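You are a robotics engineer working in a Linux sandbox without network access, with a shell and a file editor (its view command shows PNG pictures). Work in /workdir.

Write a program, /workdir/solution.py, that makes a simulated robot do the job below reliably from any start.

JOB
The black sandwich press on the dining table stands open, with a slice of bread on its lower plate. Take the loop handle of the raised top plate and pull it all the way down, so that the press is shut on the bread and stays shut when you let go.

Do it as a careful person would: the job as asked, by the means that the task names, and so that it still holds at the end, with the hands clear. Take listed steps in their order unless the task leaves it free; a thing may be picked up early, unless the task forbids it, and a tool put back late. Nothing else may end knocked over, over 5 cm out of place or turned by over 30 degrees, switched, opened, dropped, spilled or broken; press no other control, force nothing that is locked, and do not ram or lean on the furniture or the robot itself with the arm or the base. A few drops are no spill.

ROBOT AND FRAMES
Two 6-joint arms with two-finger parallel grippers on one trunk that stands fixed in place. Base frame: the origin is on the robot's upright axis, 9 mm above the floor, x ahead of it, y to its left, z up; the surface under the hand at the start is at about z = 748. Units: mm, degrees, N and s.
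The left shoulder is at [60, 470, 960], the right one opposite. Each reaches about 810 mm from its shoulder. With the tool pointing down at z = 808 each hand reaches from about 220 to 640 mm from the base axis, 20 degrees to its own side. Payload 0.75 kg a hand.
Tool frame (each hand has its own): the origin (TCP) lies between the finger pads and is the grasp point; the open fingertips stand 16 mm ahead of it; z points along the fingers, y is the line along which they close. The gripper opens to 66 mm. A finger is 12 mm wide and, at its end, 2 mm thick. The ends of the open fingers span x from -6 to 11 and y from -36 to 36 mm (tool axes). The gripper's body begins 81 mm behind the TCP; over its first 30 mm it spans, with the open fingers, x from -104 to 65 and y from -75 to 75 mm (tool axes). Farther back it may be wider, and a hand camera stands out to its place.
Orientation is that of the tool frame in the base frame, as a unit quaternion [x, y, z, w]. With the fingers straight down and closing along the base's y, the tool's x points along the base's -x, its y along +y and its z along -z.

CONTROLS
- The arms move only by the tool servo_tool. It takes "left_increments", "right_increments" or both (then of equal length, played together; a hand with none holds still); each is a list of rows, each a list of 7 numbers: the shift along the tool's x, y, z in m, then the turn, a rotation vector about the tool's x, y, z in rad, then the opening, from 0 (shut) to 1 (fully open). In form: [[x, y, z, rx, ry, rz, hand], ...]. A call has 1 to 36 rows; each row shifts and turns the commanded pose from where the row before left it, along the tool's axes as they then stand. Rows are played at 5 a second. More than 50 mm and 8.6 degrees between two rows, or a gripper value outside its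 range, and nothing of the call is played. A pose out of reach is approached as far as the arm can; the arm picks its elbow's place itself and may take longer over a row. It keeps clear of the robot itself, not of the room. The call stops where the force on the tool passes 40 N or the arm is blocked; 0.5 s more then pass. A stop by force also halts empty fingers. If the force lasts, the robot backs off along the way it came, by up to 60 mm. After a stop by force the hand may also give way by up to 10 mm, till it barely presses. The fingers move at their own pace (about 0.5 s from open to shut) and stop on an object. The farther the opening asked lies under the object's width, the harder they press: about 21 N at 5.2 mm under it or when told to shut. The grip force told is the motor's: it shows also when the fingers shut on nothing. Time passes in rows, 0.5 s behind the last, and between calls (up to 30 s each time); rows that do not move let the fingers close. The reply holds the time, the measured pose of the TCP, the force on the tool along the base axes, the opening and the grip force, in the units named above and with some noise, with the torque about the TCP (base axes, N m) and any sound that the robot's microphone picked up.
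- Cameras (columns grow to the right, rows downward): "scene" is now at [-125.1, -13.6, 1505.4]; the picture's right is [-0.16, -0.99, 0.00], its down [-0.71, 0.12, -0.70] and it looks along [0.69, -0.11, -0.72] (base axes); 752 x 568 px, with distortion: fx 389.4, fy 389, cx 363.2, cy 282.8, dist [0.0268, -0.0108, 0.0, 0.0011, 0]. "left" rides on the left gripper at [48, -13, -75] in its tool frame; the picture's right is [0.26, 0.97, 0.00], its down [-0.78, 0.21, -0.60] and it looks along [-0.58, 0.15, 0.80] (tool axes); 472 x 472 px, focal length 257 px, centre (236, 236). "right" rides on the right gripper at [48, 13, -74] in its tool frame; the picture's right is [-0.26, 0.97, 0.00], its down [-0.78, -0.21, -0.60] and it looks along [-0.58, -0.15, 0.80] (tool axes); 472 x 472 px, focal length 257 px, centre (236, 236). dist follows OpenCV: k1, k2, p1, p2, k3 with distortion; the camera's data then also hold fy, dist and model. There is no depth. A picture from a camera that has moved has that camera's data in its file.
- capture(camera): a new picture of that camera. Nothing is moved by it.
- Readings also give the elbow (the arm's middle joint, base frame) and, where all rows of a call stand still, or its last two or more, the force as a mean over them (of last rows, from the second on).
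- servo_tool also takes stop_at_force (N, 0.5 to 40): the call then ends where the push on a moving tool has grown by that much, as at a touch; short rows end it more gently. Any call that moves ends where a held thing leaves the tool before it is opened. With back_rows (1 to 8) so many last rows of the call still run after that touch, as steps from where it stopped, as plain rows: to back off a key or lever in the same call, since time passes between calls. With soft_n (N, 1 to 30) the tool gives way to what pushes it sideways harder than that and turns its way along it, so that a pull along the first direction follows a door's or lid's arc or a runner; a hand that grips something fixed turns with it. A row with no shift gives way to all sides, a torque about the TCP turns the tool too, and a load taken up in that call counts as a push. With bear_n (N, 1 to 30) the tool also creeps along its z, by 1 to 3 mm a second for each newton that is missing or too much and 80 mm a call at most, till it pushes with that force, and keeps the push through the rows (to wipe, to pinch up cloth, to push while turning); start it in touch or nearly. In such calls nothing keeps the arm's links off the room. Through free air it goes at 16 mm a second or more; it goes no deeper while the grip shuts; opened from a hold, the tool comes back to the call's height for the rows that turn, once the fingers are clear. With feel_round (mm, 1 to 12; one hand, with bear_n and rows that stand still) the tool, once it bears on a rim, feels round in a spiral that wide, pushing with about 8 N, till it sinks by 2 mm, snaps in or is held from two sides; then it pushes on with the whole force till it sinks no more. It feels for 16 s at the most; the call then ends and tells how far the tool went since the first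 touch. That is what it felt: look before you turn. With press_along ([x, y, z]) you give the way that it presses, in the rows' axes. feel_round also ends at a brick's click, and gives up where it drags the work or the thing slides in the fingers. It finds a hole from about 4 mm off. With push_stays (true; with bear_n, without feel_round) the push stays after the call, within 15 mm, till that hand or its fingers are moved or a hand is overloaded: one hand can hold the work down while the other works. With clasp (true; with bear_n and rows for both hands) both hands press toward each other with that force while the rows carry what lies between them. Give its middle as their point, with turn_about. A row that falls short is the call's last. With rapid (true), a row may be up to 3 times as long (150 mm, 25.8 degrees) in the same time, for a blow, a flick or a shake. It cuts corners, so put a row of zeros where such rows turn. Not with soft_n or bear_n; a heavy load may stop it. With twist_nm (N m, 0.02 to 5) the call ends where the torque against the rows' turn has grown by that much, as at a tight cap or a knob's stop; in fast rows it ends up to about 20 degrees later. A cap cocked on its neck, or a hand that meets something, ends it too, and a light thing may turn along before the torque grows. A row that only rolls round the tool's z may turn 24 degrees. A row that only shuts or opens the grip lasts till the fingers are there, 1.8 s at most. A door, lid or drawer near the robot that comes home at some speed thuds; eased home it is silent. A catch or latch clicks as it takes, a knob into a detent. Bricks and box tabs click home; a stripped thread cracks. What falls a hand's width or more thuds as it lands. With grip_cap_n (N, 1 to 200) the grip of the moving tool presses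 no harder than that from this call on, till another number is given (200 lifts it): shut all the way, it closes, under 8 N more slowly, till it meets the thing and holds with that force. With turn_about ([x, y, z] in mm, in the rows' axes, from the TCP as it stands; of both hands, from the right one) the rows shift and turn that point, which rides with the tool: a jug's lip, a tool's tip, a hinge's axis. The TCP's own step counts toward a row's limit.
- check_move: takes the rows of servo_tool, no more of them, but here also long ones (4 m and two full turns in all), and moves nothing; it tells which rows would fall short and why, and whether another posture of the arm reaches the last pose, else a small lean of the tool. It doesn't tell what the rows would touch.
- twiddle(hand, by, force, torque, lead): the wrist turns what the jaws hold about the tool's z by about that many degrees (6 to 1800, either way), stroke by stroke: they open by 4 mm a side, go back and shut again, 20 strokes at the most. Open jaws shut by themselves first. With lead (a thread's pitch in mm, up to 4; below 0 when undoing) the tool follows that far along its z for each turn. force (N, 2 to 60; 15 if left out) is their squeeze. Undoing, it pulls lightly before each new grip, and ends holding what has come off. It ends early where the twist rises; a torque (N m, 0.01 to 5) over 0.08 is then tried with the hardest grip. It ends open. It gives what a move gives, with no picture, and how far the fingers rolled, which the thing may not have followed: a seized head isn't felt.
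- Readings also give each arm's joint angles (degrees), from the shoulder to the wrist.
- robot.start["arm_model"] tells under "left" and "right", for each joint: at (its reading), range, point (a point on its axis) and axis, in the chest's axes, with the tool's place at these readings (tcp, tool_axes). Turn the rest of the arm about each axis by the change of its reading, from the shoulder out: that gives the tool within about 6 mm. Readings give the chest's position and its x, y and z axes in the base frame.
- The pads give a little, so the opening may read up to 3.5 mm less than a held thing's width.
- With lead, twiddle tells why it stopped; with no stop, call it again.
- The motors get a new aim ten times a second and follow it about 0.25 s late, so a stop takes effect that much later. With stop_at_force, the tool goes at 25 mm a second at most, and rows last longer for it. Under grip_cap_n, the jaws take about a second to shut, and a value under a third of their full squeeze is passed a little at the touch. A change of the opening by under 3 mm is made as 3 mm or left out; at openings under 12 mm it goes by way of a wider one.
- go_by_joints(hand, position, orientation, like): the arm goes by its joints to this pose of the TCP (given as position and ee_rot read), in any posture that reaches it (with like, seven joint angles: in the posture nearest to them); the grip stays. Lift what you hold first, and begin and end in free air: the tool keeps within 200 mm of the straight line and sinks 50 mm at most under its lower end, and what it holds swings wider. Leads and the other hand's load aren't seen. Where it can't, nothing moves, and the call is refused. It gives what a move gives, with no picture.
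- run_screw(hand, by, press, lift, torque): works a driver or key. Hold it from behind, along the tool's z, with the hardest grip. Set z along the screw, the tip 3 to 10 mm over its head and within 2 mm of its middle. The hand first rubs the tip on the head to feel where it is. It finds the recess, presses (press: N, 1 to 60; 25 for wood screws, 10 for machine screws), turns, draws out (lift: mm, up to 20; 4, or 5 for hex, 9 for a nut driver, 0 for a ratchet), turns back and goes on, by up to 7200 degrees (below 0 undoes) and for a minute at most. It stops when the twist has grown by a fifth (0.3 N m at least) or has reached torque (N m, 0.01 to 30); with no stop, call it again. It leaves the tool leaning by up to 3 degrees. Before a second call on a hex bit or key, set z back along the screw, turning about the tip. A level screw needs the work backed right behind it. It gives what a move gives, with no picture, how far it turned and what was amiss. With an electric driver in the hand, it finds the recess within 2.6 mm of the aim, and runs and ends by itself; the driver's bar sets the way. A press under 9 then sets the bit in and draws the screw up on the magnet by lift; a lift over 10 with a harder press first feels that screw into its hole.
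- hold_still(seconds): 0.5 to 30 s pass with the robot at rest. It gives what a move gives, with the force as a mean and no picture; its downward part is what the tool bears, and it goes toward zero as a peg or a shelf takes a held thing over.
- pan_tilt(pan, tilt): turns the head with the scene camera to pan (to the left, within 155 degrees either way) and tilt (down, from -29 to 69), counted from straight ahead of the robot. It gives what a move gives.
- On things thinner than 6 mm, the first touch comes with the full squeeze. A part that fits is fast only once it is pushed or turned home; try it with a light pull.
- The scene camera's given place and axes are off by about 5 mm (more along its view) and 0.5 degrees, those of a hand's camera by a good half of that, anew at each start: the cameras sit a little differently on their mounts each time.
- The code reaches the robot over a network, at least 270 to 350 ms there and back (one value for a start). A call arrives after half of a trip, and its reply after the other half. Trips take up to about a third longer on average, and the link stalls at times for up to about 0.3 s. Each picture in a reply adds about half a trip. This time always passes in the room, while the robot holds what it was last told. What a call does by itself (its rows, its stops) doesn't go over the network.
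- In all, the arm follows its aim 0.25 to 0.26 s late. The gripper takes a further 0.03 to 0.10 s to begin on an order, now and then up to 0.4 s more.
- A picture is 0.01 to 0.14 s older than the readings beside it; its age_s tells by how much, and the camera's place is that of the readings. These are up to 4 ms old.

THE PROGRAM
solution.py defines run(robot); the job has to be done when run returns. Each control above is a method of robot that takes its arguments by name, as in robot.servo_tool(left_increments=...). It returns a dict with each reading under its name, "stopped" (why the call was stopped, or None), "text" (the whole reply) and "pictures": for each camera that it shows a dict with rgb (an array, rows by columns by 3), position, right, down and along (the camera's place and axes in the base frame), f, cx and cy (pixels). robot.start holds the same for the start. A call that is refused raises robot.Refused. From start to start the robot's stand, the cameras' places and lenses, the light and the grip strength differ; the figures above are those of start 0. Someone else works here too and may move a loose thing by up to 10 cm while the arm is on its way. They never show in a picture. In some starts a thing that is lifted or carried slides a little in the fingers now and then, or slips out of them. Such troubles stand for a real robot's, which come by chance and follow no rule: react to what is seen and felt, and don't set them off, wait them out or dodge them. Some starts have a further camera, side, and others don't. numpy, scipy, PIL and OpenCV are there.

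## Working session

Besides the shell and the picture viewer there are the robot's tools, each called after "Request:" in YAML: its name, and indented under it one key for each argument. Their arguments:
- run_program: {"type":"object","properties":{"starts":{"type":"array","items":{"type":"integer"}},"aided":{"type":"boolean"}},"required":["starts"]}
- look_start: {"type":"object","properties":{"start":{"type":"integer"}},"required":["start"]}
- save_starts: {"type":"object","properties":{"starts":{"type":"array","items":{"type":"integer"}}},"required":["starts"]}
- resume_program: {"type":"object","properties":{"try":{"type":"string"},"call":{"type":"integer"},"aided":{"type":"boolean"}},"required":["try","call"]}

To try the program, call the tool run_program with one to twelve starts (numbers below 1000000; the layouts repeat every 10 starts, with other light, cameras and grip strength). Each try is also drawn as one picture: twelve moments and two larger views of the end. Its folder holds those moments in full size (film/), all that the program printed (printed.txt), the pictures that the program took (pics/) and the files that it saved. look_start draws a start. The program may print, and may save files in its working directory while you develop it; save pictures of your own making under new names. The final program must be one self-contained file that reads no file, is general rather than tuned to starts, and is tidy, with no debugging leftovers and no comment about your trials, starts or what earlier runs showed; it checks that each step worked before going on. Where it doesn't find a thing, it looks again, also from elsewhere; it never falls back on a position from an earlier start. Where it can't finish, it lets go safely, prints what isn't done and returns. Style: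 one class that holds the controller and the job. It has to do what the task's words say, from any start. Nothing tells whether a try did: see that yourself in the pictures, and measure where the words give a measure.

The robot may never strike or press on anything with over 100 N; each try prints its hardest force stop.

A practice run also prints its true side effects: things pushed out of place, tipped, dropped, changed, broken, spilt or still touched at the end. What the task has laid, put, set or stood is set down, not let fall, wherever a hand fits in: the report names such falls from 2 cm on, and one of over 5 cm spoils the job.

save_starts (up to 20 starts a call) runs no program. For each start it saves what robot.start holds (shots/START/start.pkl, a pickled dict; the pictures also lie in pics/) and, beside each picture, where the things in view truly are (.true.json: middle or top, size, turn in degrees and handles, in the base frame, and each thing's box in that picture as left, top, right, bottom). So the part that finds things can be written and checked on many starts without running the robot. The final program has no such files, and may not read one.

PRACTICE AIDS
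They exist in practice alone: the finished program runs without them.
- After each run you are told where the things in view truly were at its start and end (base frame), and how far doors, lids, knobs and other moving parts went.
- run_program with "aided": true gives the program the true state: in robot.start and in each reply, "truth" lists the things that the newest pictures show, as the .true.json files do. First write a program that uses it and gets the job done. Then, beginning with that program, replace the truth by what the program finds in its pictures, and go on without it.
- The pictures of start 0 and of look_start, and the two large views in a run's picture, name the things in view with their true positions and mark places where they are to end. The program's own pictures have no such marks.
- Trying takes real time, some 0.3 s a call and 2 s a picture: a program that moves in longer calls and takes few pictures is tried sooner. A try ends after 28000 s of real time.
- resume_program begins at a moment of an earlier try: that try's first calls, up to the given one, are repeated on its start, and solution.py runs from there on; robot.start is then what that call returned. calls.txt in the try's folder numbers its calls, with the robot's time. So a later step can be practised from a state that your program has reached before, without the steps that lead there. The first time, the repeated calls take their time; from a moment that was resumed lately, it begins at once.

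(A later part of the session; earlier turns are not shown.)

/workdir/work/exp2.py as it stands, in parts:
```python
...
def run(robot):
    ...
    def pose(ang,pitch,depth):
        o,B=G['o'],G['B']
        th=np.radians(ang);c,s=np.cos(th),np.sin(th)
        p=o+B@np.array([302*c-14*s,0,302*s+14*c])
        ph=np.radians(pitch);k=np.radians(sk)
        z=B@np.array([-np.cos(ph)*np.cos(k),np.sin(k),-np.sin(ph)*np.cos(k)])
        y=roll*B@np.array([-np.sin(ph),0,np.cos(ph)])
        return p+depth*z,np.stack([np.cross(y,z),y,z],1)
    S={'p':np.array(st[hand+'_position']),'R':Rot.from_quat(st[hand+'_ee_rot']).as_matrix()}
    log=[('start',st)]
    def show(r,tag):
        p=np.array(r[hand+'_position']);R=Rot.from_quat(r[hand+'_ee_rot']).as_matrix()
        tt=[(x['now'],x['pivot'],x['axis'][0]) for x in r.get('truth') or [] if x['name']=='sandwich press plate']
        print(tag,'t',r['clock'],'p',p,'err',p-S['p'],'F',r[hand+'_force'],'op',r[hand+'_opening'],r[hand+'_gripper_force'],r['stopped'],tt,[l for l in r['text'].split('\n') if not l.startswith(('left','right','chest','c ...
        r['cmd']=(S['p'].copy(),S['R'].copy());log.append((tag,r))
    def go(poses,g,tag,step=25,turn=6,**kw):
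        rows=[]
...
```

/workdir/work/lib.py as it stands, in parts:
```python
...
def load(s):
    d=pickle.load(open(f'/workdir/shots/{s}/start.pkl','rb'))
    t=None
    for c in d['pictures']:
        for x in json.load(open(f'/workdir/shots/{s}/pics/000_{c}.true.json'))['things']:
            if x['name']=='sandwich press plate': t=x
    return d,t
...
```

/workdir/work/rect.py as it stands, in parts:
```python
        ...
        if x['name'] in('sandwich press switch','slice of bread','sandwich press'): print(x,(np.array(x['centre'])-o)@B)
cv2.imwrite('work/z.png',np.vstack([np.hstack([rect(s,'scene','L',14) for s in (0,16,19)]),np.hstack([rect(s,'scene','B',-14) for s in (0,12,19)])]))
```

Request:
run_program:
  starts: [20,22,23,24,25,26,27,28,29]
  aided: true

```text
start 20: the program ran to its end; ended at 39 s after 28 calls; force stops 0; side effects: none; picture: runs/004_start20/film.png
truly, at the start (base frame, mm): sandwich press plate middle [610.0, -83.0, 954.0], turned to 100.0 degrees (shut 0.0, open 100.0)
truly, at the end (base frame, mm): sandwich press plate middle [421.0, -68.0, 843.0], turned to 1.2 degrees (shut 0.0, open 100.0); sandwich press switch middle [300.0, -171.0, 775.0], turned to -7.0 degrees (shut -7.0, open 7.0); sandwich press middle [443.0, -69.0, 781.0], turned -93.0 degrees
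truly, parts that move: sandwich press plate turns from 0 (shut) to 100 (open) degrees: 100 at the start, 1 to 100 on the way, 1.2 at the end; sandwich press switch turns from -7 (shut) to 7 (open) degrees: -7 at the start, -7 to -7 on the way, -7 at the end
far t 4.5 p [ 443.6 -112.2 1182.7] err [-3.  -3.1 -4.6] F [-7.9, -12.8, -5.6] op 66.0 0.0 None [(100.0, [565.0, -78.0, 819.0], 0.09)] []
mid t 7.9 p [ 525.9  -97.8 1151. ] err [-3.7 -0.  -3.3] F [-11.1, -12.0, -5.2] op 66.0 0.0 None [(100.0, [565.0, -78.0, 819.0], 0.09)] []
near t 9.9 p [ 587.1  -89.7 1126.8] err [-2.4 -0.1 -3.7] F [-14.8, -14.0, -5.0] op 66.0 0.1 None [(100.0, [565.0, -78.0, 819.0], 0.09)] []
in t 12.6 p [ 636.4  -80.  1107.5] err [-1.9  2.9 -3.5] F [-18.6, -16.7, -5.7] op 53.0 0.0 None [(100.0, [565.0, -78.0, 819.0], 0.09)] []
shut t 14.4 p [ 637.   -79.8 1110.4] err [-1.3  3.1 -0.6] F [-8.4, -8.1, 0.1] op 19.0 32.7 None [(99.8, [565.0, -78.0, 819.0], 0.09)] []
arc75 t 17.6 p [ 512.   -68.7 1105.5] err [ 4.7  2.4 -4.6] F [10.9, 12.4, 6.5] op 17.2 32.7 None [(74.6, [565.0, -78.0, 819.0], 0.09)] []
arc50 t 21.4 p [ 391.3  -58.4 1037.4] err [  3.2   2.  -16.6] F [9.2, 14.5, -2.3] op 16.0 32.9 None [(47.8, [565.0, -78.0, 819.0], 0.09)] []
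arc25 t 25.3 p [312.6 -58.4 950.2] err [ 9.6 -5.7 -2.8] F [9.0, 4.0, -0.9] op 15.5 33.2 None [(26.4, [561.0, -76.0, 819.0], 0.06)] []
arc0 t 29.1 p [274.8 -56.3 826.3] err [ 7.1 -6.7  0.4] F [3.9, -1.8, 2.3] op 14.8 32.8 None [(2.7, [561.0, -76.0, 819.0], 0.06)] []
press t 31.3 p [274.3 -56.1 817.5] err [ 6.9 -6.6  2.1] F [1.6, -3.1, 8.1] op 14.5 33.0 None [(1.1, [561.0, -76.0, 819.0], 0.06)] []
ease t 32.3 p [274.  -56.3 817.1] err [ 6.3 -6.7 -8.8] F [6.4, 1.2, -6.4] op 14.5 33.0 None [(1.0, [561.0, -76.0, 819.0], 0.06)] []
open t 33.6 p [269.  -55.  816.6] err [ 1.3 -5.4 -9.3] F [1.8, 1.1, -3.7] op 46.5 0.1 None [(1.2, [561.0, -76.0, 819.0], 0.06)] []
out t 35.1 p [240.1 -62.3 872.7] err [  1.7  -1.2 -13.5] F [5.1, 13.2, -6.0] op 46.5 0.0 None [(1.2, [561.0, -76.0, 819.0], 0.06)] []
out t 37.5 p [187.8 -83.8 977.2] err [  1.   -2.3 -15.4] F [0.2, 0.9, -8.2] op 66.0 0.0 None [(1.2, [561.0, -76.0, 819.0], 0.06)] []

start 22: the program ran to its end; ended at 37 s after 26 calls; force stops 0; side effects: none; picture: runs/004_start22/film.png
truly, at the start (base frame, mm): sandwich press plate middle [658.0, -152.0, 955.0], turned to 100.0 degrees (shut 0.0, open 100.0)
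truly, at the end (base frame, mm): sandwich press plate middle [469.0, -137.0, 845.0], turned to 1.2 degrees (shut 0.0, open 100.0); sandwich press middle [491.0, -139.0, 783.0], turned -93.0 degrees
truly, parts that move: sandwich press plate turns from 0 (shut) to 100 (open) degrees: 100 at the start, 1.2 to 100 on the way, 1.2 at the end; sandwich press switch turns from -7 (shut) to 7 (open) degrees: -7 at the start, -7 to -7 on the way, -7 at the end
far t 4.5 p [ 490.6 -178.8 1183.9] err [-3.7 -0.9 -4.4] F [-11.3, -9.6, -6.6] op 65.9 0.0 None [(100.0, [613.0, -148.0, 820.0], 0.1)] []
mid t 7.0 p [ 573.6 -167.2 1151.3] err [-3.8  0.2 -4. ] F [-13.7, -10.9, -5.9] op 65.9 0.1 None [(100.0, [613.0, -148.0, 820.0], 0.1)] []
near t 8.9 p [ 634.6 -159.6 1126.4] err [-2.8  0.2 -5.1] F [-16.7, -10.8, -5.1] op 65.9 0.0 None [(100.0, [613.0, -148.0, 820.0], 0.1)] []
in t 11.4 p [ 684.6 -151.4 1107.2] err [-1.7  2.3 -4.8] F [-21.7, -15.8, -7.3] op 53.0 0.0 None [(100.0, [613.0, -148.0, 820.0], 0.1)] []
shut t 13.1 p [ 685.3 -151.1 1114.9] err [-1.   2.6  2.9] F [3.1, 4.4, 5.8] op 16.0 22.1 None [(99.5, [613.0, -148.0, 820.0], 0.1)] []
arc75 t 16.3 p [ 559.2 -137.3 1107. ] err [ 3.8  3.3 -4.1] F [12.9, 10.5, 9.2] op 14.8 22.1 None [(74.5, [613.0, -148.0, 820.0], 0.1)] []
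arc50 t 20.0 p [ 439.2 -124.3 1038.9] err [  2.9   4.4 -16.1] F [11.8, 15.0, -0.8] op 13.7 22.3 None [(48.6, [613.0, -148.0, 820.0], 0.1)] []
arc25 t 23.7 p [ 354.4 -122.3  944.8] err [ 3.1 -2.1 -9.2] F [11.1, 11.9, -3.9] op 13.5 22.4 None [(26.2, [609.0, -146.0, 820.0], 0.07)] []
arc0 t 27.6 p [ 314.4 -119.2  825.2] err [-1.6 -2.6 -1.7] F [-5.2, -0.7, 2.9] op 12.7 21.9 None [(3.5, [608.0, -146.0, 820.0], 0.06)] []
press t 29.7 p [ 313.5 -118.9  815.3] err [-2.2 -2.3 -1.1] F [-5.4, -1.2, 5.8] op 12.5 21.8 None [(1.6, [608.0, -146.0, 820.0], 0.06)] []
ease t 30.7 p [ 313.3 -119.2  815.4] err [ -2.7  -2.6 -11.5] F [2.9, 4.9, -10.6] op 12.5 21.5 None [(1.6, [608.0, -146.0, 820.0], 0.06)] []
open t 31.9 p [ 313.2 -122.4  814.4] err [ -2.8  -5.8 -12.5] F [-0.5, 0.1, -7.9] op 46.5 0.1 None [(1.2, [608.0, -146.0, 820.0], 0.06)] []
out t 33.3 p [ 288.  -129.5  876.4] err [  1.4  -1.6 -10.8] F [6.7, 12.9, -5.6] op 46.5 0.0 None [(1.2, [608.0, -146.0, 820.0], 0.06)] []
out t 35.6 p [ 235.8 -149.7  980.1] err [  1.1  -1.9 -13.5] F [2.2, 1.1, -8.7] op 65.5 0.0 None [(1.2, [608.0, -146.0, 820.0], 0.06)] []

start 23: the program ran to its end; ended at 37 s after 28 calls; force stops 0; side effects: none; picture: runs/004_start23/film.png
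truly, at the start (base frame, mm): sandwich press plate middle [613.0, -62.0, 963.0], turned to 100.0 degrees (shut 0.0, open 100.0); fruit bowl middle [540.0, 457.0, 941.0], turned -57.0 degrees
truly, at the end (base frame, mm): sandwich press plate middle [423.0, -55.0, 853.0], turned to 1.1 degrees (shut 0.0, open 100.0); sandwich press switch middle [306.0, -163.0, 785.0], turned to -7.0 degrees (shut -7.0, open 7.0); sandwich press middle [446.0, -56.0, 791.0], turned -91.0 degrees; fruit bowl middle [540.0, 457.0, 941.0], turned -57.0 degrees
truly, parts that move: sandwich press plate turns from 0 (shut) to 100 (open) degrees: 100 at the start, 0.9 to 100 on the way, 1.1 at the end; sandwich press switch turns from -7 (shut) to 7 (open) degrees: -7 at the start, -7 to -7 on the way, -7 at the end
far t 4.5 p [ 449.  -100.4 1191.8] err [-1.3 -3.5 -4.5] F [-9.2, -14.0, -7.6] op 66.0 0.1 None [(100.0, [567.0, -60.0, 828.0], 0.04)] []
mid t 7.4 p [ 531.2  -85.2 1158.1] err [-1.4 -3.7 -5.2] F [-13.6, -16.3, -7.7] op 66.0 0.0 None [(100.0, [567.0, -60.0, 828.0], 0.04)] []
near t 9.3 p [ 590.4  -72.5 1132.2] err [-1.6 -2.1 -7.3] F [-18.0, -17.3, -6.9] op 66.0 0.2 None [(100.0, [567.0, -60.0, 828.0], 0.04)] []
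in t 11.7 p [ 639.   -60.8 1114.2] err [-1.5  0.5 -5.8] F [-24.3, -23.4, -9.0] op 53.1 0.0 None [(100.0, [567.0, -60.0, 828.0], 0.04)] []
shut t 13.5 p [ 640.4  -61.3 1120.5] err [-0.1 -0.   0.5] F [6.3, 7.8, 8.9] op 17.4 21.7 None [(99.6, [567.0, -60.0, 828.0], 0.04)] []
arc75 t 16.7 p [ 516.8  -56.4 1115.7] err [ 7.7 -0.4 -3.4] F [12.1, 13.4, 10.6] op 15.3 22.1 None [(75.1, [567.0, -60.0, 828.0], 0.04)] []
arc50 t 20.4 p [ 393.3  -51.2 1045.5] err [  3.8   0.  -17.5] F [8.8, 14.0, 2.3] op 13.5 21.8 None [(48.1, [567.0, -60.0, 828.0], 0.04)] []
arc25 t 24.2 p [312.1 -50.8 951.7] err [  8.   -3.  -10.3] F [10.8, 12.8, -3.1] op 14.7 21.8 None [(25.8, [564.0, -58.0, 828.0], 0.02)] []
arc0 t 27.8 p [270.  -49.3 832.3] err [ 1.4 -2.9 -2.6] F [0.7, -0.4, 3.3] op 16.2 21.7 None [(2.4, [563.0, -58.0, 828.0], 0.02)] []
press t 29.9 p [269.6 -49.1 824.5] err [ 1.3 -2.7  0.1] F [-1.8, -3.1, 9.7] op 15.9 22.0 None [(1.0, [563.0, -58.0, 828.0], 0.02)] []
ease t 30.9 p [269.2 -49.6 823.9] err [  0.6  -3.2 -11. ] F [2.0, 5.1, -5.8] op 15.9 22.3 None [(0.9, [563.0, -58.0, 828.0], 0.02)] []
open t 32.1 p [269.6 -50.3 823.6] err [  1.   -3.9 -11.3] F [2.2, 8.8, -4.3] op 45.9 0.1 None [(1.1, [563.0, -58.0, 828.0], 0.02)] []
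out t 33.5 p [243.3 -60.9 882.9] err [  3.3  -1.5 -12.3] F [4.5, 15.0, -4.8] op 45.9 0.0 None [(1.1, [563.0, -58.0, 828.0], 0.02)] []
out t 35.7 p [191.5 -84.  985. ] err [  2.1  -1.7 -16.6] F [-0.4, -1.8, -10.0] op 66.0 0.0 None [(1.1, [563.0, -58.0, 828.0], 0.02)] []

start 24: the program ran to its end; ended at 41 s after 28 calls; force stops 0; side effects: none; picture: runs/004_start24/film.png
truly, at the start (base frame, mm): sandwich press plate middle [696.0, 596.0, 968.0], turned to 100.0 degrees (shut 0.0, open 100.0); sandwich press switch middle [405.0, 463.0, 790.0], turned to -7.0 degrees (shut -7.0, open 7.0); slice of bread middle [516.0, 582.0, 827.0]; thick envelope middle [298.0, -810.0, 885.0], turned 85.0 degrees; thick envelope middle [300.0, -807.0, 877.0], turned 96.0 degrees; thick envelope middle [293.0, -797.0, 861.0], turned 99.0 degrees; sandwich press middle [534.0, 583.0, 795.0], turned -86.0 degrees; thick envelope middle [294.0, -807.0, 865.0], turned 105.0 degrees; thick envelope middle [300.0, -822.0, 881.0], turned 86.0 degrees; thick envelope middle [312.0, -812.0, 869.0], turned 84.0 degrees
truly, at the end (base frame, mm): sandwich press plate middle [507.0, 580.0, 857.0], turned to 0.9 degrees (shut 0.0, open 100.0); sandwich press switch middle [404.0, 459.0, 790.0], turned to -7.0 degrees (shut -7.0, open 7.0); sandwich press middle [530.0, 582.0, 795.0], turned -84.0 degrees; thick envelope middle [298.0, -810.0, 885.0], turned 85.0 degrees; thick envelope middle [300.0, -807.0, 877.0], turned 96.0 degrees; thick envelope middle [293.0, -797.0, 861.0], turned 99.0 degrees; thick envelope middle [294.0, -807.0, 865.0], turned 105.0 degrees; thick envelope middle [300.0, -822.0, 881.0], turned 86.0 degrees; thick envelope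 middle [312.0, -812.0, 869.0], turned 84.0 degrees
truly, parts that move: sandwich press plate turns from 0 (shut) to 100 (open) degrees: 100 at the start, 0.3 to 100 on the way, 0.9 at the end; sandwich press switch turns from -7 (shut) to 7 (open) degrees: -7 at the start, -7 to -7 on the way, -7 at the end
far t 4.4 p [ 533.3  560.7 1205.2] err [-1.7 -0.3  2.7] F [-3.4, -1.4, 3.3] op 66.0 0.0 None [(100.0, [651.0, 592.0, 833.0], -0.08)] []
mid t 7.9 p [ 613.5  578.  1165.1] err [-3.4  0.6 -3.8] F [-13.9, -1.2, -5.3] op 66.0 0.0 None [(100.0, [651.0, 592.0, 833.0], -0.08)] []
near t 10.0 p [ 673.9  590.  1140.8] err [-2.2  0.9 -3.9] F [-16.1, -3.7, -6.1] op 66.0 0.1 None [(100.0, [651.0, 592.0, 833.0], -0.08)] []
in t 12.7 p [ 723.2  599.4 1120.8] err [-1.1  0.7 -4.2] F [-22.8, -5.4, -7.4] op 53.0 0.1 None [(100.0, [651.0, 592.0, 833.0], -0.08)] []
shut t 14.6 p [ 723.9  599.8 1122. ] err [-0.4  1.1 -3. ] F [-20.5, -5.0, -1.2] op 19.1 25.0 None [(100.0, [651.0, 592.0, 833.0], -0.08)] []
arc75 t 17.9 p [ 599.1  591.1 1117.8] err [ 5.9  2.9 -6.2] F [14.9, 2.7, 5.0] op 17.4 25.1 None [(75.1, [651.0, 592.0, 833.0], -0.08)] []
arc50 t 21.8 p [ 477.8  582.2 1052.4] err [  3.9   3.5 -15.5] F [20.7, 4.3, -4.8] op 15.9 24.9 None [(48.8, [651.0, 592.0, 833.0], -0.08)] []
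arc25 t 25.7 p [391.2 572.8 959.8] err [ 2.6  0.9 -7.1] F [18.6, 8.3, -6.0] op 16.6 24.9 None [(25.0, [649.0, 593.0, 833.0], -0.09)] []
arc0 t 29.6 p [354.8 566.5 841.7] err [ 1.6 -2.5  1.9] F [0.6, -1.1, 5.2] op 16.2 24.6 None [(1.8, [647.0, 594.0, 833.0], -0.1)] []
press t 32.0 p [354.5 566.7 833.4] err [ 1.6 -2.3  4.2] F [-5.2, -3.4, 14.9] op 16.1 25.0 None [(0.3, [647.0, 594.0, 833.0], -0.1)] []
ease t 33.1 p [354.  566.5 836.1] err [ 0.8 -2.5 -3.7] F [2.7, 1.2, -10.6] op 16.1 25.2 None [(0.8, [647.0, 594.0, 833.0], -0.1)] []
open t 35.3 p [353.9 567.  836.3] err [ 0.7 -2.  -3.5] F [-3.9, 1.0, -1.8] op 46.1 0.1 None [(0.9, [647.0, 594.0, 833.0], -0.1)] []
out t 36.8 p [326.6 559.1 897.7] err [ 1.2 -0.3 -3.4] F [8.3, 2.7, -4.2] op 46.1 0.1 None [(0.9, [647.0, 594.0, 833.0], -0.1)] []
out t 39.3 p [ 275.1  541.3 1003.4] err [-1.  -1.2 -5.8] F [1.3, -0.1, -8.4] op 66.0 0.1 None [(0.9, [647.0, 594.0, 833.0], -0.1)] []

start 25: the program ran to its end; ended at 37 s after 28 calls; force stops 0; side effects: none; picture: runs/004_start25/film.png
truly, at the start (base frame, mm): sandwich press plate middle [601.0, -549.0, 962.0], turned to 100.0 degrees (shut 0.0, open 100.0); sandwich press switch middle [319.0, -399.0, 784.0], turned to -7.0 degrees (shut -7.0, open 7.0); slice of bread middle [480.0, -414.0, 821.0]; sandwich press middle [492.0, -428.0, 790.0], turned -138.0 degrees
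truly, at the end (base frame, mm): sandwich press plate middle [471.0, -403.0, 851.0], turned to 0.8 degrees (shut 0.0, open 100.0); sandwich press switch middle [313.0, -395.0, 784.0], turned to -7.0 degrees (shut -7.0, open 7.0); sandwich press middle [487.0, -420.0, 790.0], turned -137.0 degrees
truly, parts that move: sandwich press plate turns from 0 (shut) to 100 (open) degrees: 100 at the start, -0 to 100 on the way, 0.8 at the end; sandwich press switch turns from -7 (shut) to 7 (open) degrees: -7 at the start, -7 to -7 on the way, -7 at the end
far t 3.5 p [ 460.  -456.8 1200.3] err [-2.9  0.7  5. ] F [-0.5, 2.5, 7.2] op 65.9 0.0 None [(100.0, [571.0, -515.0, 827.0], 0.74)] []
mid t 6.5 p [ 527.9 -503.9 1161.8] err [-3.6  1.6 -0.5] F [-13.9, -2.1, -5.7] op 65.9 0.1 None [(100.0, [571.0, -515.0, 827.0], 0.74)] []
near t 8.4 p [ 579.5 -538.1 1135.5] err [-1.6  2.  -3. ] F [-15.8, -0.7, -4.8] op 65.9 0.1 None [(100.0, [571.0, -515.0, 827.0], 0.74)] []
in t 10.9 p [ 619.9 -567.2 1116.4] err [-1.7  1.2 -2.6] F [-17.2, 0.6, -3.8] op 53.0 0.1 None [(100.0, [571.0, -515.0, 827.0], 0.74)] []
shut t 12.7 p [ 620.9 -569.1 1122.1] err [-0.7 -0.7  3.1] F [-9.8, -1.2, -0.6] op 18.2 24.9 None [(99.9, [571.0, -515.0, 827.0], 0.74)] []
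arc75 t 15.9 p [ 536.7 -478.7 1117.6] err [ 3.4 -7.9 -0.5] F [9.9, -3.3, 6.2] op 16.7 25.2 None [(74.9, [571.0, -515.0, 827.0], 0.74)] []
arc50 t 19.6 p [ 456.6 -385.7 1052.6] err [ 3.6 -3.6 -9.4] F [12.4, -0.7, -4.4] op 15.8 25.1 None [(48.2, [568.0, -514.0, 827.0], 0.76)] []
arc25 t 23.3 p [ 397.5 -323.9  962.6] err [ 1.9 -5.1  1.6] F [1.7, -3.7, 3.4] op 17.1 24.5 None [(25.1, [567.0, -506.0, 827.0], 0.73)] []
arc0 t 27.0 p [ 374.4 -296.5  838.7] err [ 2.6 -4.   4.8] F [-2.6, -3.9, 10.9] op 17.3 25.1 None [(1.0, [567.0, -506.0, 827.0], 0.73)] []
press t 29.0 p [ 375.9 -295.9  832.4] err [ 4.3 -3.7  9. ] F [-4.1, -6.6, 20.0] op 17.1 24.8 None [(-0.0, [567.0, -506.0, 827.0], 0.73)] []
ease t 30.1 p [ 375.5 -296.1  832.3] err [ 3.7 -3.6 -1.6] F [5.0, -5.0, -2.7] op 16.9 25.6 None [(0.0, [567.0, -506.0, 827.0], 0.73)] []
open t 31.3 p [ 372.  -294.1  831. ] err [ 0.2 -1.6 -2.9] F [2.9, 1.3, -2.8] op 46.0 0.1 None [(0.8, [567.0, -506.0, 827.0], 0.73)] []
out t 32.9 p [ 341.  -283.4  886. ] err [-1.4 -2.3 -8.2] F [0.9, -1.9, -11.3] op 46.0 0.1 None [(0.8, [567.0, -506.0, 827.0], 0.73)] []
out t 35.2 p [ 291.7 -262.   991.4] err [ 1.1 -0.9 -9.2] F [2.4, 0.2, -10.6] op 65.9 0.1 None [(0.8, [567.0, -506.0, 827.0], 0.73)] []

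start 26: the program ran to its end; ended at 39 s after 28 calls; force stops 0; side effects: none; picture: runs/004_start26/film.png
truly, at the start (base frame, mm): sandwich press plate middle [686.0, 195.0, 955.0], turned to 100.0 degrees (shut 0.0, open 100.0)
truly, at the end (base frame, mm): sandwich press plate middle [495.0, 189.0, 844.0], turned to 0.9 degrees (shut 0.0, open 100.0); sandwich press middle [518.0, 189.0, 782.0], turned -89.0 degrees
truly, parts that move: sandwich press plate turns from 0 (shut) to 100 (open) degrees: 100 at the start, 0.5 to 100 on the way, 0.9 at the end; sandwich press switch turns from -7 (shut) to 7 (open) degrees: -7 at the start, -7 to -7 on the way, -7 at the end
far t 4.5 p [ 520.8  229.7 1185.2] err [-2.8 -1.4 -3.1] F [-10.5, 7.3, -5.4] op 66.0 0.1 None [(100.0, [640.0, 193.0, 820.0], -0.03)] []
mid t 7.6 p [ 602.7  213.5 1153.6] err [-3.1 -1.4 -1.7] F [-13.9, 7.4, -5.5] op 66.0 0.2 None [(100.0, [640.0, 193.0, 820.0], -0.03)] []
near t 9.5 p [ 664.2  200.8 1130.1] err [-0.9 -2.3 -1.4] F [-17.0, 9.3, -5.7] op 66.0 0.1 None [(100.0, [640.0, 193.0, 820.0], -0.03)] []
in t 12.1 p [ 712.4  191.3 1109.3] err [-1.1 -2.2 -2.7] F [-21.9, 12.0, -6.6] op 53.0 0.1 None [(100.0, [640.0, 193.0, 820.0], -0.03)] []
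shut t 13.8 p [ 713.   190.9 1108.4] err [-0.5 -2.6 -3.6] F [-23.0, 13.5, -0.2] op 19.0 24.8 None [(100.0, [641.0, 193.0, 820.0], -0.03)] []
arc75 t 17.0 p [ 587.2  189.1 1105.4] err [ 5.2 -0.5 -5.7] F [14.3, -8.6, 6.6] op 17.7 25.2 None [(75.1, [640.0, 193.0, 820.0], -0.03)] []
arc50 t 20.7 p [ 468.4  187.3 1042.3] err [  6.    1.3 -12.7] F [10.8, -6.3, 0.1] op 16.3 24.9 None [(49.1, [640.0, 193.0, 820.0], -0.03)] []
arc25 t 24.4 p [383.6 189.4 945.3] err [ 6.6  6.  -8.7] F [14.0, -6.6, -5.8] op 16.3 25.4 None [(25.1, [637.0, 192.0, 820.0], -0.01)] []
arc0 t 28.1 p [346.2 188.2 827.4] err [4.7 5.8 0.5] F [0.9, 5.2, 5.9] op 16.3 24.9 None [(1.8, [635.0, 191.0, 820.0], -0.02)] []
press t 30.3 p [346.7 188.  820.4] err [5.5 5.6 4. ] F [-2.3, 7.7, 11.8] op 16.0 24.7 None [(0.5, [635.0, 191.0, 820.0], -0.02)] []
ease t 31.3 p [345.9 188.1 820.9] err [ 4.4  5.7 -6. ] F [8.9, 0.5, -7.5] op 16.3 24.9 None [(0.7, [635.0, 191.0, 820.0], -0.02)] []
open t 33.6 p [346.4 188.  821.3] err [ 4.9  5.6 -5.6] F [0.1, 0.2, 1.2] op 46.2 0.1 None [(0.9, [635.0, 191.0, 820.0], -0.02)] []
out t 35.0 p [315.  196.  879.5] err [ 2.   0.3 -7.7] F [7.8, -9.6, -6.0] op 46.2 0.1 None [(0.9, [635.0, 191.0, 820.0], -0.02)] []
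out t 37.4 p [264.7 220.9 985.7] err [ 2.1  1.8 -7.9] F [2.4, -0.8, -8.8] op 66.0 0.0 None [(0.9, [635.0, 191.0, 820.0], -0.02)] []

start 27: the program ran to its end; ended at 38 s after 26 calls; force stops 0; side effects: none; picture: runs/004_start27/film.png
truly, at the start (base frame, mm): sandwich press plate middle [608.0, -130.0, 966.0], turned to 81.7 degrees (shut 0.0, open 100.0); sandwich press switch middle [356.0, -247.0, 780.0], turned to -7.0 degrees (shut -7.0, open 7.0); fruit bowl middle [544.0, 383.0, 935.0], turned -53.0 degrees
truly, at the end (base frame, mm): sandwich press plate middle [464.0, -136.0, 848.0], turned to 1.2 degrees (shut 0.0, open 100.0); sandwich press middle [487.0, -135.0, 786.0], turned -87.0 degrees; fruit bowl middle [544.0, 383.0, 935.0], turned -53.0 degrees
truly, parts that move: sandwich press plate turns from 0 (shut) to 100 (open) degrees: 81.7 at the start, 1.2 to 81.7 on the way, 1.2 at the end; sandwich press switch turns from -7 (shut) to 7 (open) degrees: -7 at the start, -7 to -7 on the way, -7 at the end
far t 4.7 p [ 396.2 -180.4 1198.8] err [-1.  -2.5  1.7] F [0.1, 0.1, 5.9] op 65.9 0.0 None [(81.7, [607.0, -130.0, 823.0], -0.03)] ['head pan, tilt: [-20.4, 39.6]']
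mid t 7.4 p [ 473.1 -157.2 1160.8] err [-5.1 -0.5 -3.4] F [-11.1, -8.6, -5.1] op 65.9 0.0 None [(81.7, [607.0, -130.0, 823.0], -0.03)] ['head pan, tilt: [-20.4, 39.6]']
near t 9.4 p [ 532.7 -143.1 1138.4] err [-4.1 -1.6 -1.9] F [-11.5, -9.5, -4.5] op 65.9 0.1 None [(81.7, [607.0, -130.0, 823.0], -0.03)] ['head pan, tilt: [-20.4, 39.6]']
in t 11.9 p [ 582.  -129.3 1117.5] err [-2.5 -0.3 -3.4] F [-13.3, -9.6, -4.4] op 52.9 0.1 None [(81.7, [607.0, -130.0, 823.0], -0.03)] ['head pan, tilt: [-20.4, 39.6]']
shut t 13.7 p [ 582.9 -128.6 1120.4] err [-1.6  0.4 -0.5] F [-7.5, -4.3, 1.3] op 17.6 25.0 None [(81.5, [607.0, -130.0, 823.0], -0.03)] ['head pan, tilt: [-20.4, 39.6]']
arc61 t 17.0 p [ 484.9 -130.8 1085.8] err [ 4.2  1.3 -4.5] F [8.1, 7.6, 4.6] op 16.2 24.9 None [(61.2, [607.0, -130.0, 823.0], -0.03)] ['head pan, tilt: [-20.4, 39.6]']
arc40 t 20.8 p [ 395.4 -133.2 1008.7] err [  2.    1.5 -17. ] F [11.8, 15.3, 0.1] op 15.1 25.5 None [(39.3, [607.0, -130.0, 823.0], -0.03)] ['head pan, tilt: [-20.4, 39.6]']
arc20 t 24.5 p [ 339.1 -139.2  936.7] err [ 5.6 -2.7  1.5] F [6.5, 3.7, 0.7] op 14.8 25.1 None [(22.8, [604.0, -129.0, 823.0], -0.05)] ['head pan, tilt: [-20.4, 39.6]']
arc0 t 28.3 p [ 310.  -140.4  831.5] err [ 1.6 -3.1  1.6] F [-1.0, -1.0, 2.1] op 14.4 24.9 None [(2.9, [604.0, -129.0, 823.0], -0.05)] ['head pan, tilt: [-20.4, 39.6]']
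press t 30.6 p [ 309.1 -140.6  822.3] err [ 1.  -3.3  2.9] F [-2.7, -0.2, 7.6] op 14.0 25.1 None [(1.2, [604.0, -129.0, 823.0], -0.05)] ['head pan, tilt: [-20.4, 39.6]']
ease t 31.8 p [ 308.9 -140.7  822.6] err [ 0.5 -3.4 -7.3] F [4.5, 3.1, -3.3] op 14.0 24.8 None [(1.3, [604.0, -129.0, 823.0], -0.05)] ['head pan, tilt: [-20.4, 39.6]']
open t 33.1 p [ 307.5 -141.4  822.1] err [-0.9 -4.1 -7.8] F [4.2, 5.0, -7.0] op 46.1 0.0 None [(1.2, [604.0, -129.0, 823.0], -0.05)] ['head pan, tilt: [-20.4, 39.6]']
out t 34.5 p [ 282.9 -153.6  880.3] err [ 2.2 -1.3 -9.9] F [7.5, 11.8, -7.5] op 46.1 0.1 None [(1.2, [604.0, -129.0, 823.0], -0.05)] ['head pan, tilt: [-20.4, 39.6]']
out t 36.9 p [ 232.6 -182.2  985.1] err [  0.7  -3.5 -11.5] F [1.9, 1.8, -7.6] op 65.9 0.0 None [(1.2, [604.0, -129.0, 823.0], -0.05)] ['head pan, tilt: [-20.4, 39.6]']

start 28: the program ran to its end; ended at 38 s after 28 calls; force stops 0; side effects: none; picture: runs/004_start28/film.png
truly, at the start (base frame, mm): sandwich press plate middle [623.0, -891.0, 971.0], turned to 100.0 degrees (shut 0.0, open 100.0); sandwich press switch middle [323.0, -781.0, 793.0], turned to -7.0 degrees (shut -7.0, open 7.0)
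truly, at the end (base frame, mm): sandwich press plate middle [478.0, -767.0, 861.0], turned to 1.1 degrees (shut 0.0, open 100.0); sandwich press switch middle [320.0, -774.0, 793.0], turned to -7.0 degrees (shut -7.0, open 7.0); sandwich press middle [495.0, -782.0, 799.0], turned -131.0 degrees
truly, parts that move: sandwich press plate turns from 0 (shut) to 100 (open) degrees: 100 at the start, 1.1 to 100 on the way, 1.1 at the end; sandwich press switch turns from -7 (shut) to 7 (open) degrees: -7 at the start, -7 to -7 on the way, -7 at the end
far t 3.7 p [ 486.9 -793.3 1203.1] err [-2.7  0.9 -3.7] F [-12.1, 9.2, -8.2] op 66.1 0.1 None [(100.0, [588.0, -862.0, 837.0], 0.65)] []
mid t 6.8 p [ 554.  -842.5 1168.5] err [-2.5  1.6 -4.6] F [-15.9, 10.6, -8.9] op 66.1 0.0 None [(100.0, [588.0, -862.0, 837.0], 0.65)] []
near t 8.7 p [ 604.8 -878.6 1142.7] err [-0.1  1.5 -6.1] F [-22.0, 15.1, -9.7] op 66.1 0.0 None [(100.0, [588.0, -862.0, 837.0], 0.65)] []
in t 11.5 p [ 646.  -908.8 1125. ] err [ 1.7  0.7 -4. ] F [-6.5, 2.9, 1.1] op 52.8 0.1 None [(100.0, [588.0, -862.0, 837.0], 0.65)] []
shut t 13.2 p [ 646.2 -909.5 1122.6] err [ 1.9 -0.  -6.4] F [-28.7, 21.3, -6.0] op 16.7 33.2 None [(100.0, [588.0, -862.0, 837.0], 0.65)] []
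arc75 t 16.4 p [ 548.6 -828.8 1118.6] err [ 4.3 -4.8 -9.4] F [15.4, -12.3, 7.3] op 15.6 33.1 None [(75.1, [588.0, -862.0, 837.0], 0.65)] []
arc50 t 20.1 p [ 454.7 -753.5 1054.8] err [  1.3  -7.3 -17. ] F [15.3, -16.5, -3.9] op 14.1 32.9 None [(49.2, [588.0, -862.0, 837.0], 0.65)] []
arc25 t 23.8 p [ 388.6 -697.3  959.8] err [  0.2  -6.7 -11. ] F [18.3, -15.7, -8.2] op 14.8 33.1 None [(25.3, [587.0, -861.0, 837.0], 0.65)] []
arc0 t 27.5 p [ 360.9 -668.1  844.7] err [-0.5 -0.6  0.9] F [-5.0, 4.6, 3.3] op 14.4 32.5 None [(2.9, [584.0, -859.0, 837.0], 0.66)] []
press t 29.6 p [ 360.9 -667.5  834.8] err [-0.2 -0.2  1.6] F [-3.2, 3.9, 10.9] op 14.4 33.1 None [(1.1, [584.0, -859.0, 837.0], 0.66)] []
ease t 30.6 p [ 360.6 -667.1  836.4] err [-0.8  0.4 -7.4] F [2.9, -4.2, -12.8] op 14.4 32.8 None [(1.3, [584.0, -859.0, 837.0], 0.66)] []
open t 32.7 p [ 360.8 -667.8  836.4] err [-0.6 -0.3 -7.4] F [1.1, -2.6, 2.3] op 46.4 0.0 None [(1.1, [584.0, -859.0, 837.0], 0.66)] []
out t 34.1 p [ 339.2 -652.8  899.8] err [ 2.4 -0.7 -5.5] F [11.3, -7.5, -3.4] op 46.4 0.1 None [(1.1, [584.0, -859.0, 837.0], 0.66)] []
out t 36.4 p [ 292.1 -623.8 1004.8] err [-1.4  1.1 -9. ] F [1.2, 1.7, -9.2] op 66.1 0.2 None [(1.1, [584.0, -859.0, 837.0], 0.66)] []

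start 29: the program ran to its end; ended at 38 s after 28 calls; force stops 0; side effects: none; picture: runs/004_start29/film.png
truly, at the start (base frame, mm): sandwich press plate middle [635.0, 182.0, 955.0], turned to 100.0 degrees (shut 0.0, open 100.0)
truly, at the end (base frame, mm): sandwich press plate middle [445.0, 165.0, 845.0], turned to 1.2 degrees (shut 0.0, open 100.0); sandwich press switch middle [338.0, 47.0, 777.0], turned to -7.0 degrees (shut -7.0, open 7.0); sandwich press middle [467.0, 166.0, 783.0], turned -86.0 degrees
truly, parts that move: sandwich press plate turns from 0 (shut) to 100 (open) degrees: 100 at the start, 1.2 to 100 on the way, 1.2 at the end; sandwich press switch turns from -7 (shut) to 7 (open) degrees: -7 at the start, -7 to -7 on the way, -7 at the end
far t 4.5 p [ 468.7  206.8 1191. ] err [-2.5  0.   2.7] F [-0.6, -2.5, 6.5] op 66.1 0.0 None [(100.0, [590.0, 177.0, 820.0], -0.1)] []
mid t 7.6 p [ 551.2  197.1 1152.7] err [-3.1  0.7 -2.6] F [-13.4, 9.4, -4.2] op 66.1 0.0 None [(100.0, [590.0, 177.0, 820.0], -0.1)] []
near t 9.4 p [ 612.3  189.8 1128.3] err [-2.   0.9 -3.2] F [-15.0, 10.3, -5.3] op 66.1 0.1 None [(100.0, [590.0, 177.0, 820.0], -0.1)] []
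in t 11.9 p [ 661.1  182.1 1108.4] err [-2.2 -0.6 -3.6] F [-19.2, 11.2, -3.7] op 53.1 0.0 None [(100.0, [590.0, 177.0, 820.0], -0.1)] []
shut t 13.6 p [ 662.2  181.4 1112.2] err [-1.1 -1.3  0.2] F [-6.4, 2.2, 0.4] op 16.5 31.8 None [(99.9, [590.0, 177.0, 820.0], -0.1)] []
arc75 t 16.9 p [ 536.7  166.9 1105.9] err [ 4.3 -2.6 -5.2] F [12.5, -11.1, 5.7] op 15.4 32.1 None [(74.8, [590.0, 177.0, 820.0], -0.1)] []
arc50 t 20.6 p [ 417.9  153.8 1039.8] err [  4.6  -3.7 -15.2] F [14.6, -14.3, -4.2] op 14.2 32.2 None [(49.1, [590.0, 178.0, 820.0], -0.1)] []
arc25 t 24.2 p [335.7 153.5 951.5] err [ 7.4  4.6 -2.5] F [11.2, -5.2, -1.5] op 13.6 32.5 None [(27.9, [585.0, 175.0, 820.0], -0.07)] []
arc0 t 28.0 p [293.3 150.  826.1] err [ 0.3  4.7 -0.8] F [-5.1, 3.5, 5.0] op 12.8 31.6 None [(4.0, [584.0, 174.0, 820.0], -0.07)] []
press t 30.1 p [292.6 149.  815.4] err [-0.1  3.7 -1. ] F [-6.1, 3.4, 6.3] op 12.5 31.7 None [(2.1, [584.0, 174.0, 820.0], -0.07)] []
ease t 31.1 p [292.2 149.2 815.3] err [ -0.8   3.9 -11.6] F [2.8, -3.2, -13.5] op 12.5 32.3 None [(2.1, [584.0, 174.0, 820.0], -0.07)] []
open t 32.4 p [292.5 149.1 816. ] err [ -0.5   3.8 -10.9] F [4.3, -7.6, -9.9] op 46.4 0.1 None [(1.2, [584.0, 174.0, 820.0], -0.07)] []
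out t 33.8 p [265.7 156.7 879.5] err [ 2.1  0.1 -7.7] F [5.7, -12.0, -7.0] op 46.4 0.0 None [(1.2, [584.0, 174.0, 820.0], -0.07)] []
out t 36.1 p [213.1 178.1 982.4] err [  1.4   1.7 -11.2] F [1.6, -1.6, -9.8] op 66.1 0.0 None [(1.2, [584.0, 174.0, 820.0], -0.07)] []
```

```bash
cd /workdir; cat > work/vis0.py <<'E'
import numpy as np, cv2
from scipy.spatial.transform import Rotation as Rot
def rot(v): return cv2.Rodrigues(np.asarray(v,float))[0]
def project(p,P):
    q=(np.asarray(P,float)-p['position'])@np.array([p['right'],p['down'],p['along']]).T
    z=np.maximum(q[...,2],1.0)
    x=np.clip(q[...,0]/z,-20,20);y=np.clip(q[...,1]/z,-20,20)
    if p.get('dist') is not None:
        k1,k2,p1,p2,k3=p['dist'];r=np.minimum(x*x+y*y,3);g=1+r*(k1+r*(k2+r*k3))
        x,y=x*g+2*p1*x*y+p2*(r+2*x*x),y*g+p1*(r+2*y*y)+2*p2*x*y
    return np.stack([p['f']*x+p['cx'],p.get('fy',p['f'])*y+p['cy']],-1)
DIM=dict(bx0=33,bx1=249,bw=149,bz0=-64,bz1=-20,br=14, px0=42,px1=238,pw=138,pz=-13,
 kx0=-14,kw=88,kz=-4, lx0=33,lx1=249,lw=149,lz0=6,lz1=42,lr=14, qx0=42,qx1=238,qw=138,qz=1, aw=72,az0=-8,az1=25,
 hx=302,hz=14,hw=105,hr=10,hc=20)
def parts(D):
    g=lambda k:D[k]
    P=[(0,(g('bx0'),-g('bw'),g('bz0')),(g('bx1'),g('bw'),g('bz1')),g('br')),
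       (0,(g('px0'),-g('pw'),-30),(g('px1'),g('pw'),g('pz')),2),
       (0,(g('kx0'),-g('kw'),g('bz0')),(45,g('kw'),g('kz')),7),
       (1,(g('lx0'),-g('lw'),g('lz0')),(g('lx1'),g('lw'),g('lz1')),g('lr')),
       (1,(g('qx0'),-g('qw'),g('qz')),(g('qx1'),g('qw'),20),2),
       (1,(-8,-g('aw'),g('az0')),(45,g('aw'),g('az1')),5)]
    x,z,w,r,c=[g(k) for k in('hx','hz','hw','hr','hc')]
    P+=[(1,(x-r,-w+c-r,z-r),(x+r,w-c+r,z+r),r),(1,(235,w-r,z-r),(x-c+r,w+r,z+r),r),(1,(235,-w-r,z-r),(x-c+r,-w+r,z+r),r)]
    return P
def frames(pose):
    x,y,z,yaw,lid,s=pose
    B=rot([0,0,yaw+np.pi])*s
    return np.array([x,y,z]),(B,B@rot([0,-lid,0]))
def outline(P,pose,eye,spacing=None,counts=None):
    """points (local), normals (local), tangents, frame idx"""
    o,F=frames(pose);eyes=[np.linalg.solve(f,eye-o) for f in F]
    segs=[];planes=[]
    for pi,(fr,lo,hi,r) in enumerate(P):
        lo=np.array(lo,float);hi=np.array(hi,float);m=(lo+hi)/2;h=np.maximum((hi-lo)/2-r,0);N=[]
        for k in range(3):
            i,j=(k+1)%3,(k+2)%3
            for si in(-1,1):
                for sj in(-1,1):
                    q=m.copy();q[i]+=si*h[i];q[j]+=sj*h[j];d=eyes[fr]-q;D=np.hypot(d[i],d[j])
                    if D<=r: continue
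                    for sg in(-1,1):
                        a=np.arctan2(d[j],d[i])+sg*np.arccos(r/D);n=np.zeros(3);n[i]=np.cos(a);n[j]=np.sin(a)
                        if n[i]*si>=0 and n[j]*sj>=0:
                            N.append(F[fr]@n)
                            if h[k]>4: segs.append((pi,fr,q+r*n,np.eye(3)[k],h[k],n,(pi,k,si,sj,sg)))
        planes.append(np.array(N).reshape(-1,3))
    return segs,planes
E
cat > work/data.py <<'E'
import pickle,glob,json,numpy as np,sys
from scipy.spatial.transform import Rotation as Rot
def tpose(t):
    a=np.array(t['axis']);o=np.array(t['pivot'],float);h=np.array(t['handles'][0])-o
    yaw=np.arctan2(-a[0],a[1])
    return np.array([*o,yaw,np.radians(t['now']),1.0])
def plate(r):
    return next((x for x in r.get('truth') or [] if x['name']=='sandwich press plate'),None)
def runviews(pat='/workdir/runs/00[34]_*'):
    for d in sorted(glob.glob(pat)):
        log=pickle.load(open(d+'/log.pkl','rb'));state=None;tag=None;t=None
        for k,r in log:
            if plate(r): t=plate(r)
            if 'clock' in r: state=r;tag=k
            for c,p in r.get('pictures',{}).items():
                yield d.split('/')[-1],tag,c,p,state,tpose(t)
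def shot(s):
    d=pickle.load(open(f'/workdir/shots/{s}/start.pkl','rb'));t=None
    for c in d['pictures']:
        for x in json.load(open(f'/workdir/shots/{s}/pics/000_{c}.true.json'))['things']:
            if x['name']=='sandwich press plate': t=x
    return d,tpose(t)
E
cat > work/ov.py <<'E'
import sys;sys.path.insert(0,'work')
from vis0 import *;from data import *
ims=[]
for run,tag,c,p,st,pose in runviews('/workdir/runs/004_start2[0468]'):
    if c not in('left','right') or tag not in('far','near','out','start'):continue
    if tag=='start' and (c=='left')!=(pose[1]>0): continue
    im=(255*(p['rgb'][:,:,::-1]/255.)**0.7).astype(np.uint8).copy()
    o,F=frames(pose);segs,pl=outline(parts(DIM),pose,p['position'])
    for pi,fr,q,e,h,n,_ in segs:
        uv=project(p,o+(q+np.linspace(-h,h,30)[:,None]*e)@F[fr].T)
        for u in uv: cv2.circle(im,tuple(int(v) for v in u),1,(0,255,0),-1)
    cv2.putText(im,f'{run} {tag}',(3,14),0,0.5,(0,255,255),1);ims.append(cv2.resize(im,(340,340),interpolation=cv2.INTER_AREA))
n=5
while len(ims)%n: ims.append(ims[0]*0)
cv2.imwrite('work/z.png',np.vstack([np.hstack(ims[k:k+n]) for k in range(0,len(ims),n)]))
E
python3 work/ov.py
```

```text
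(no output)
```

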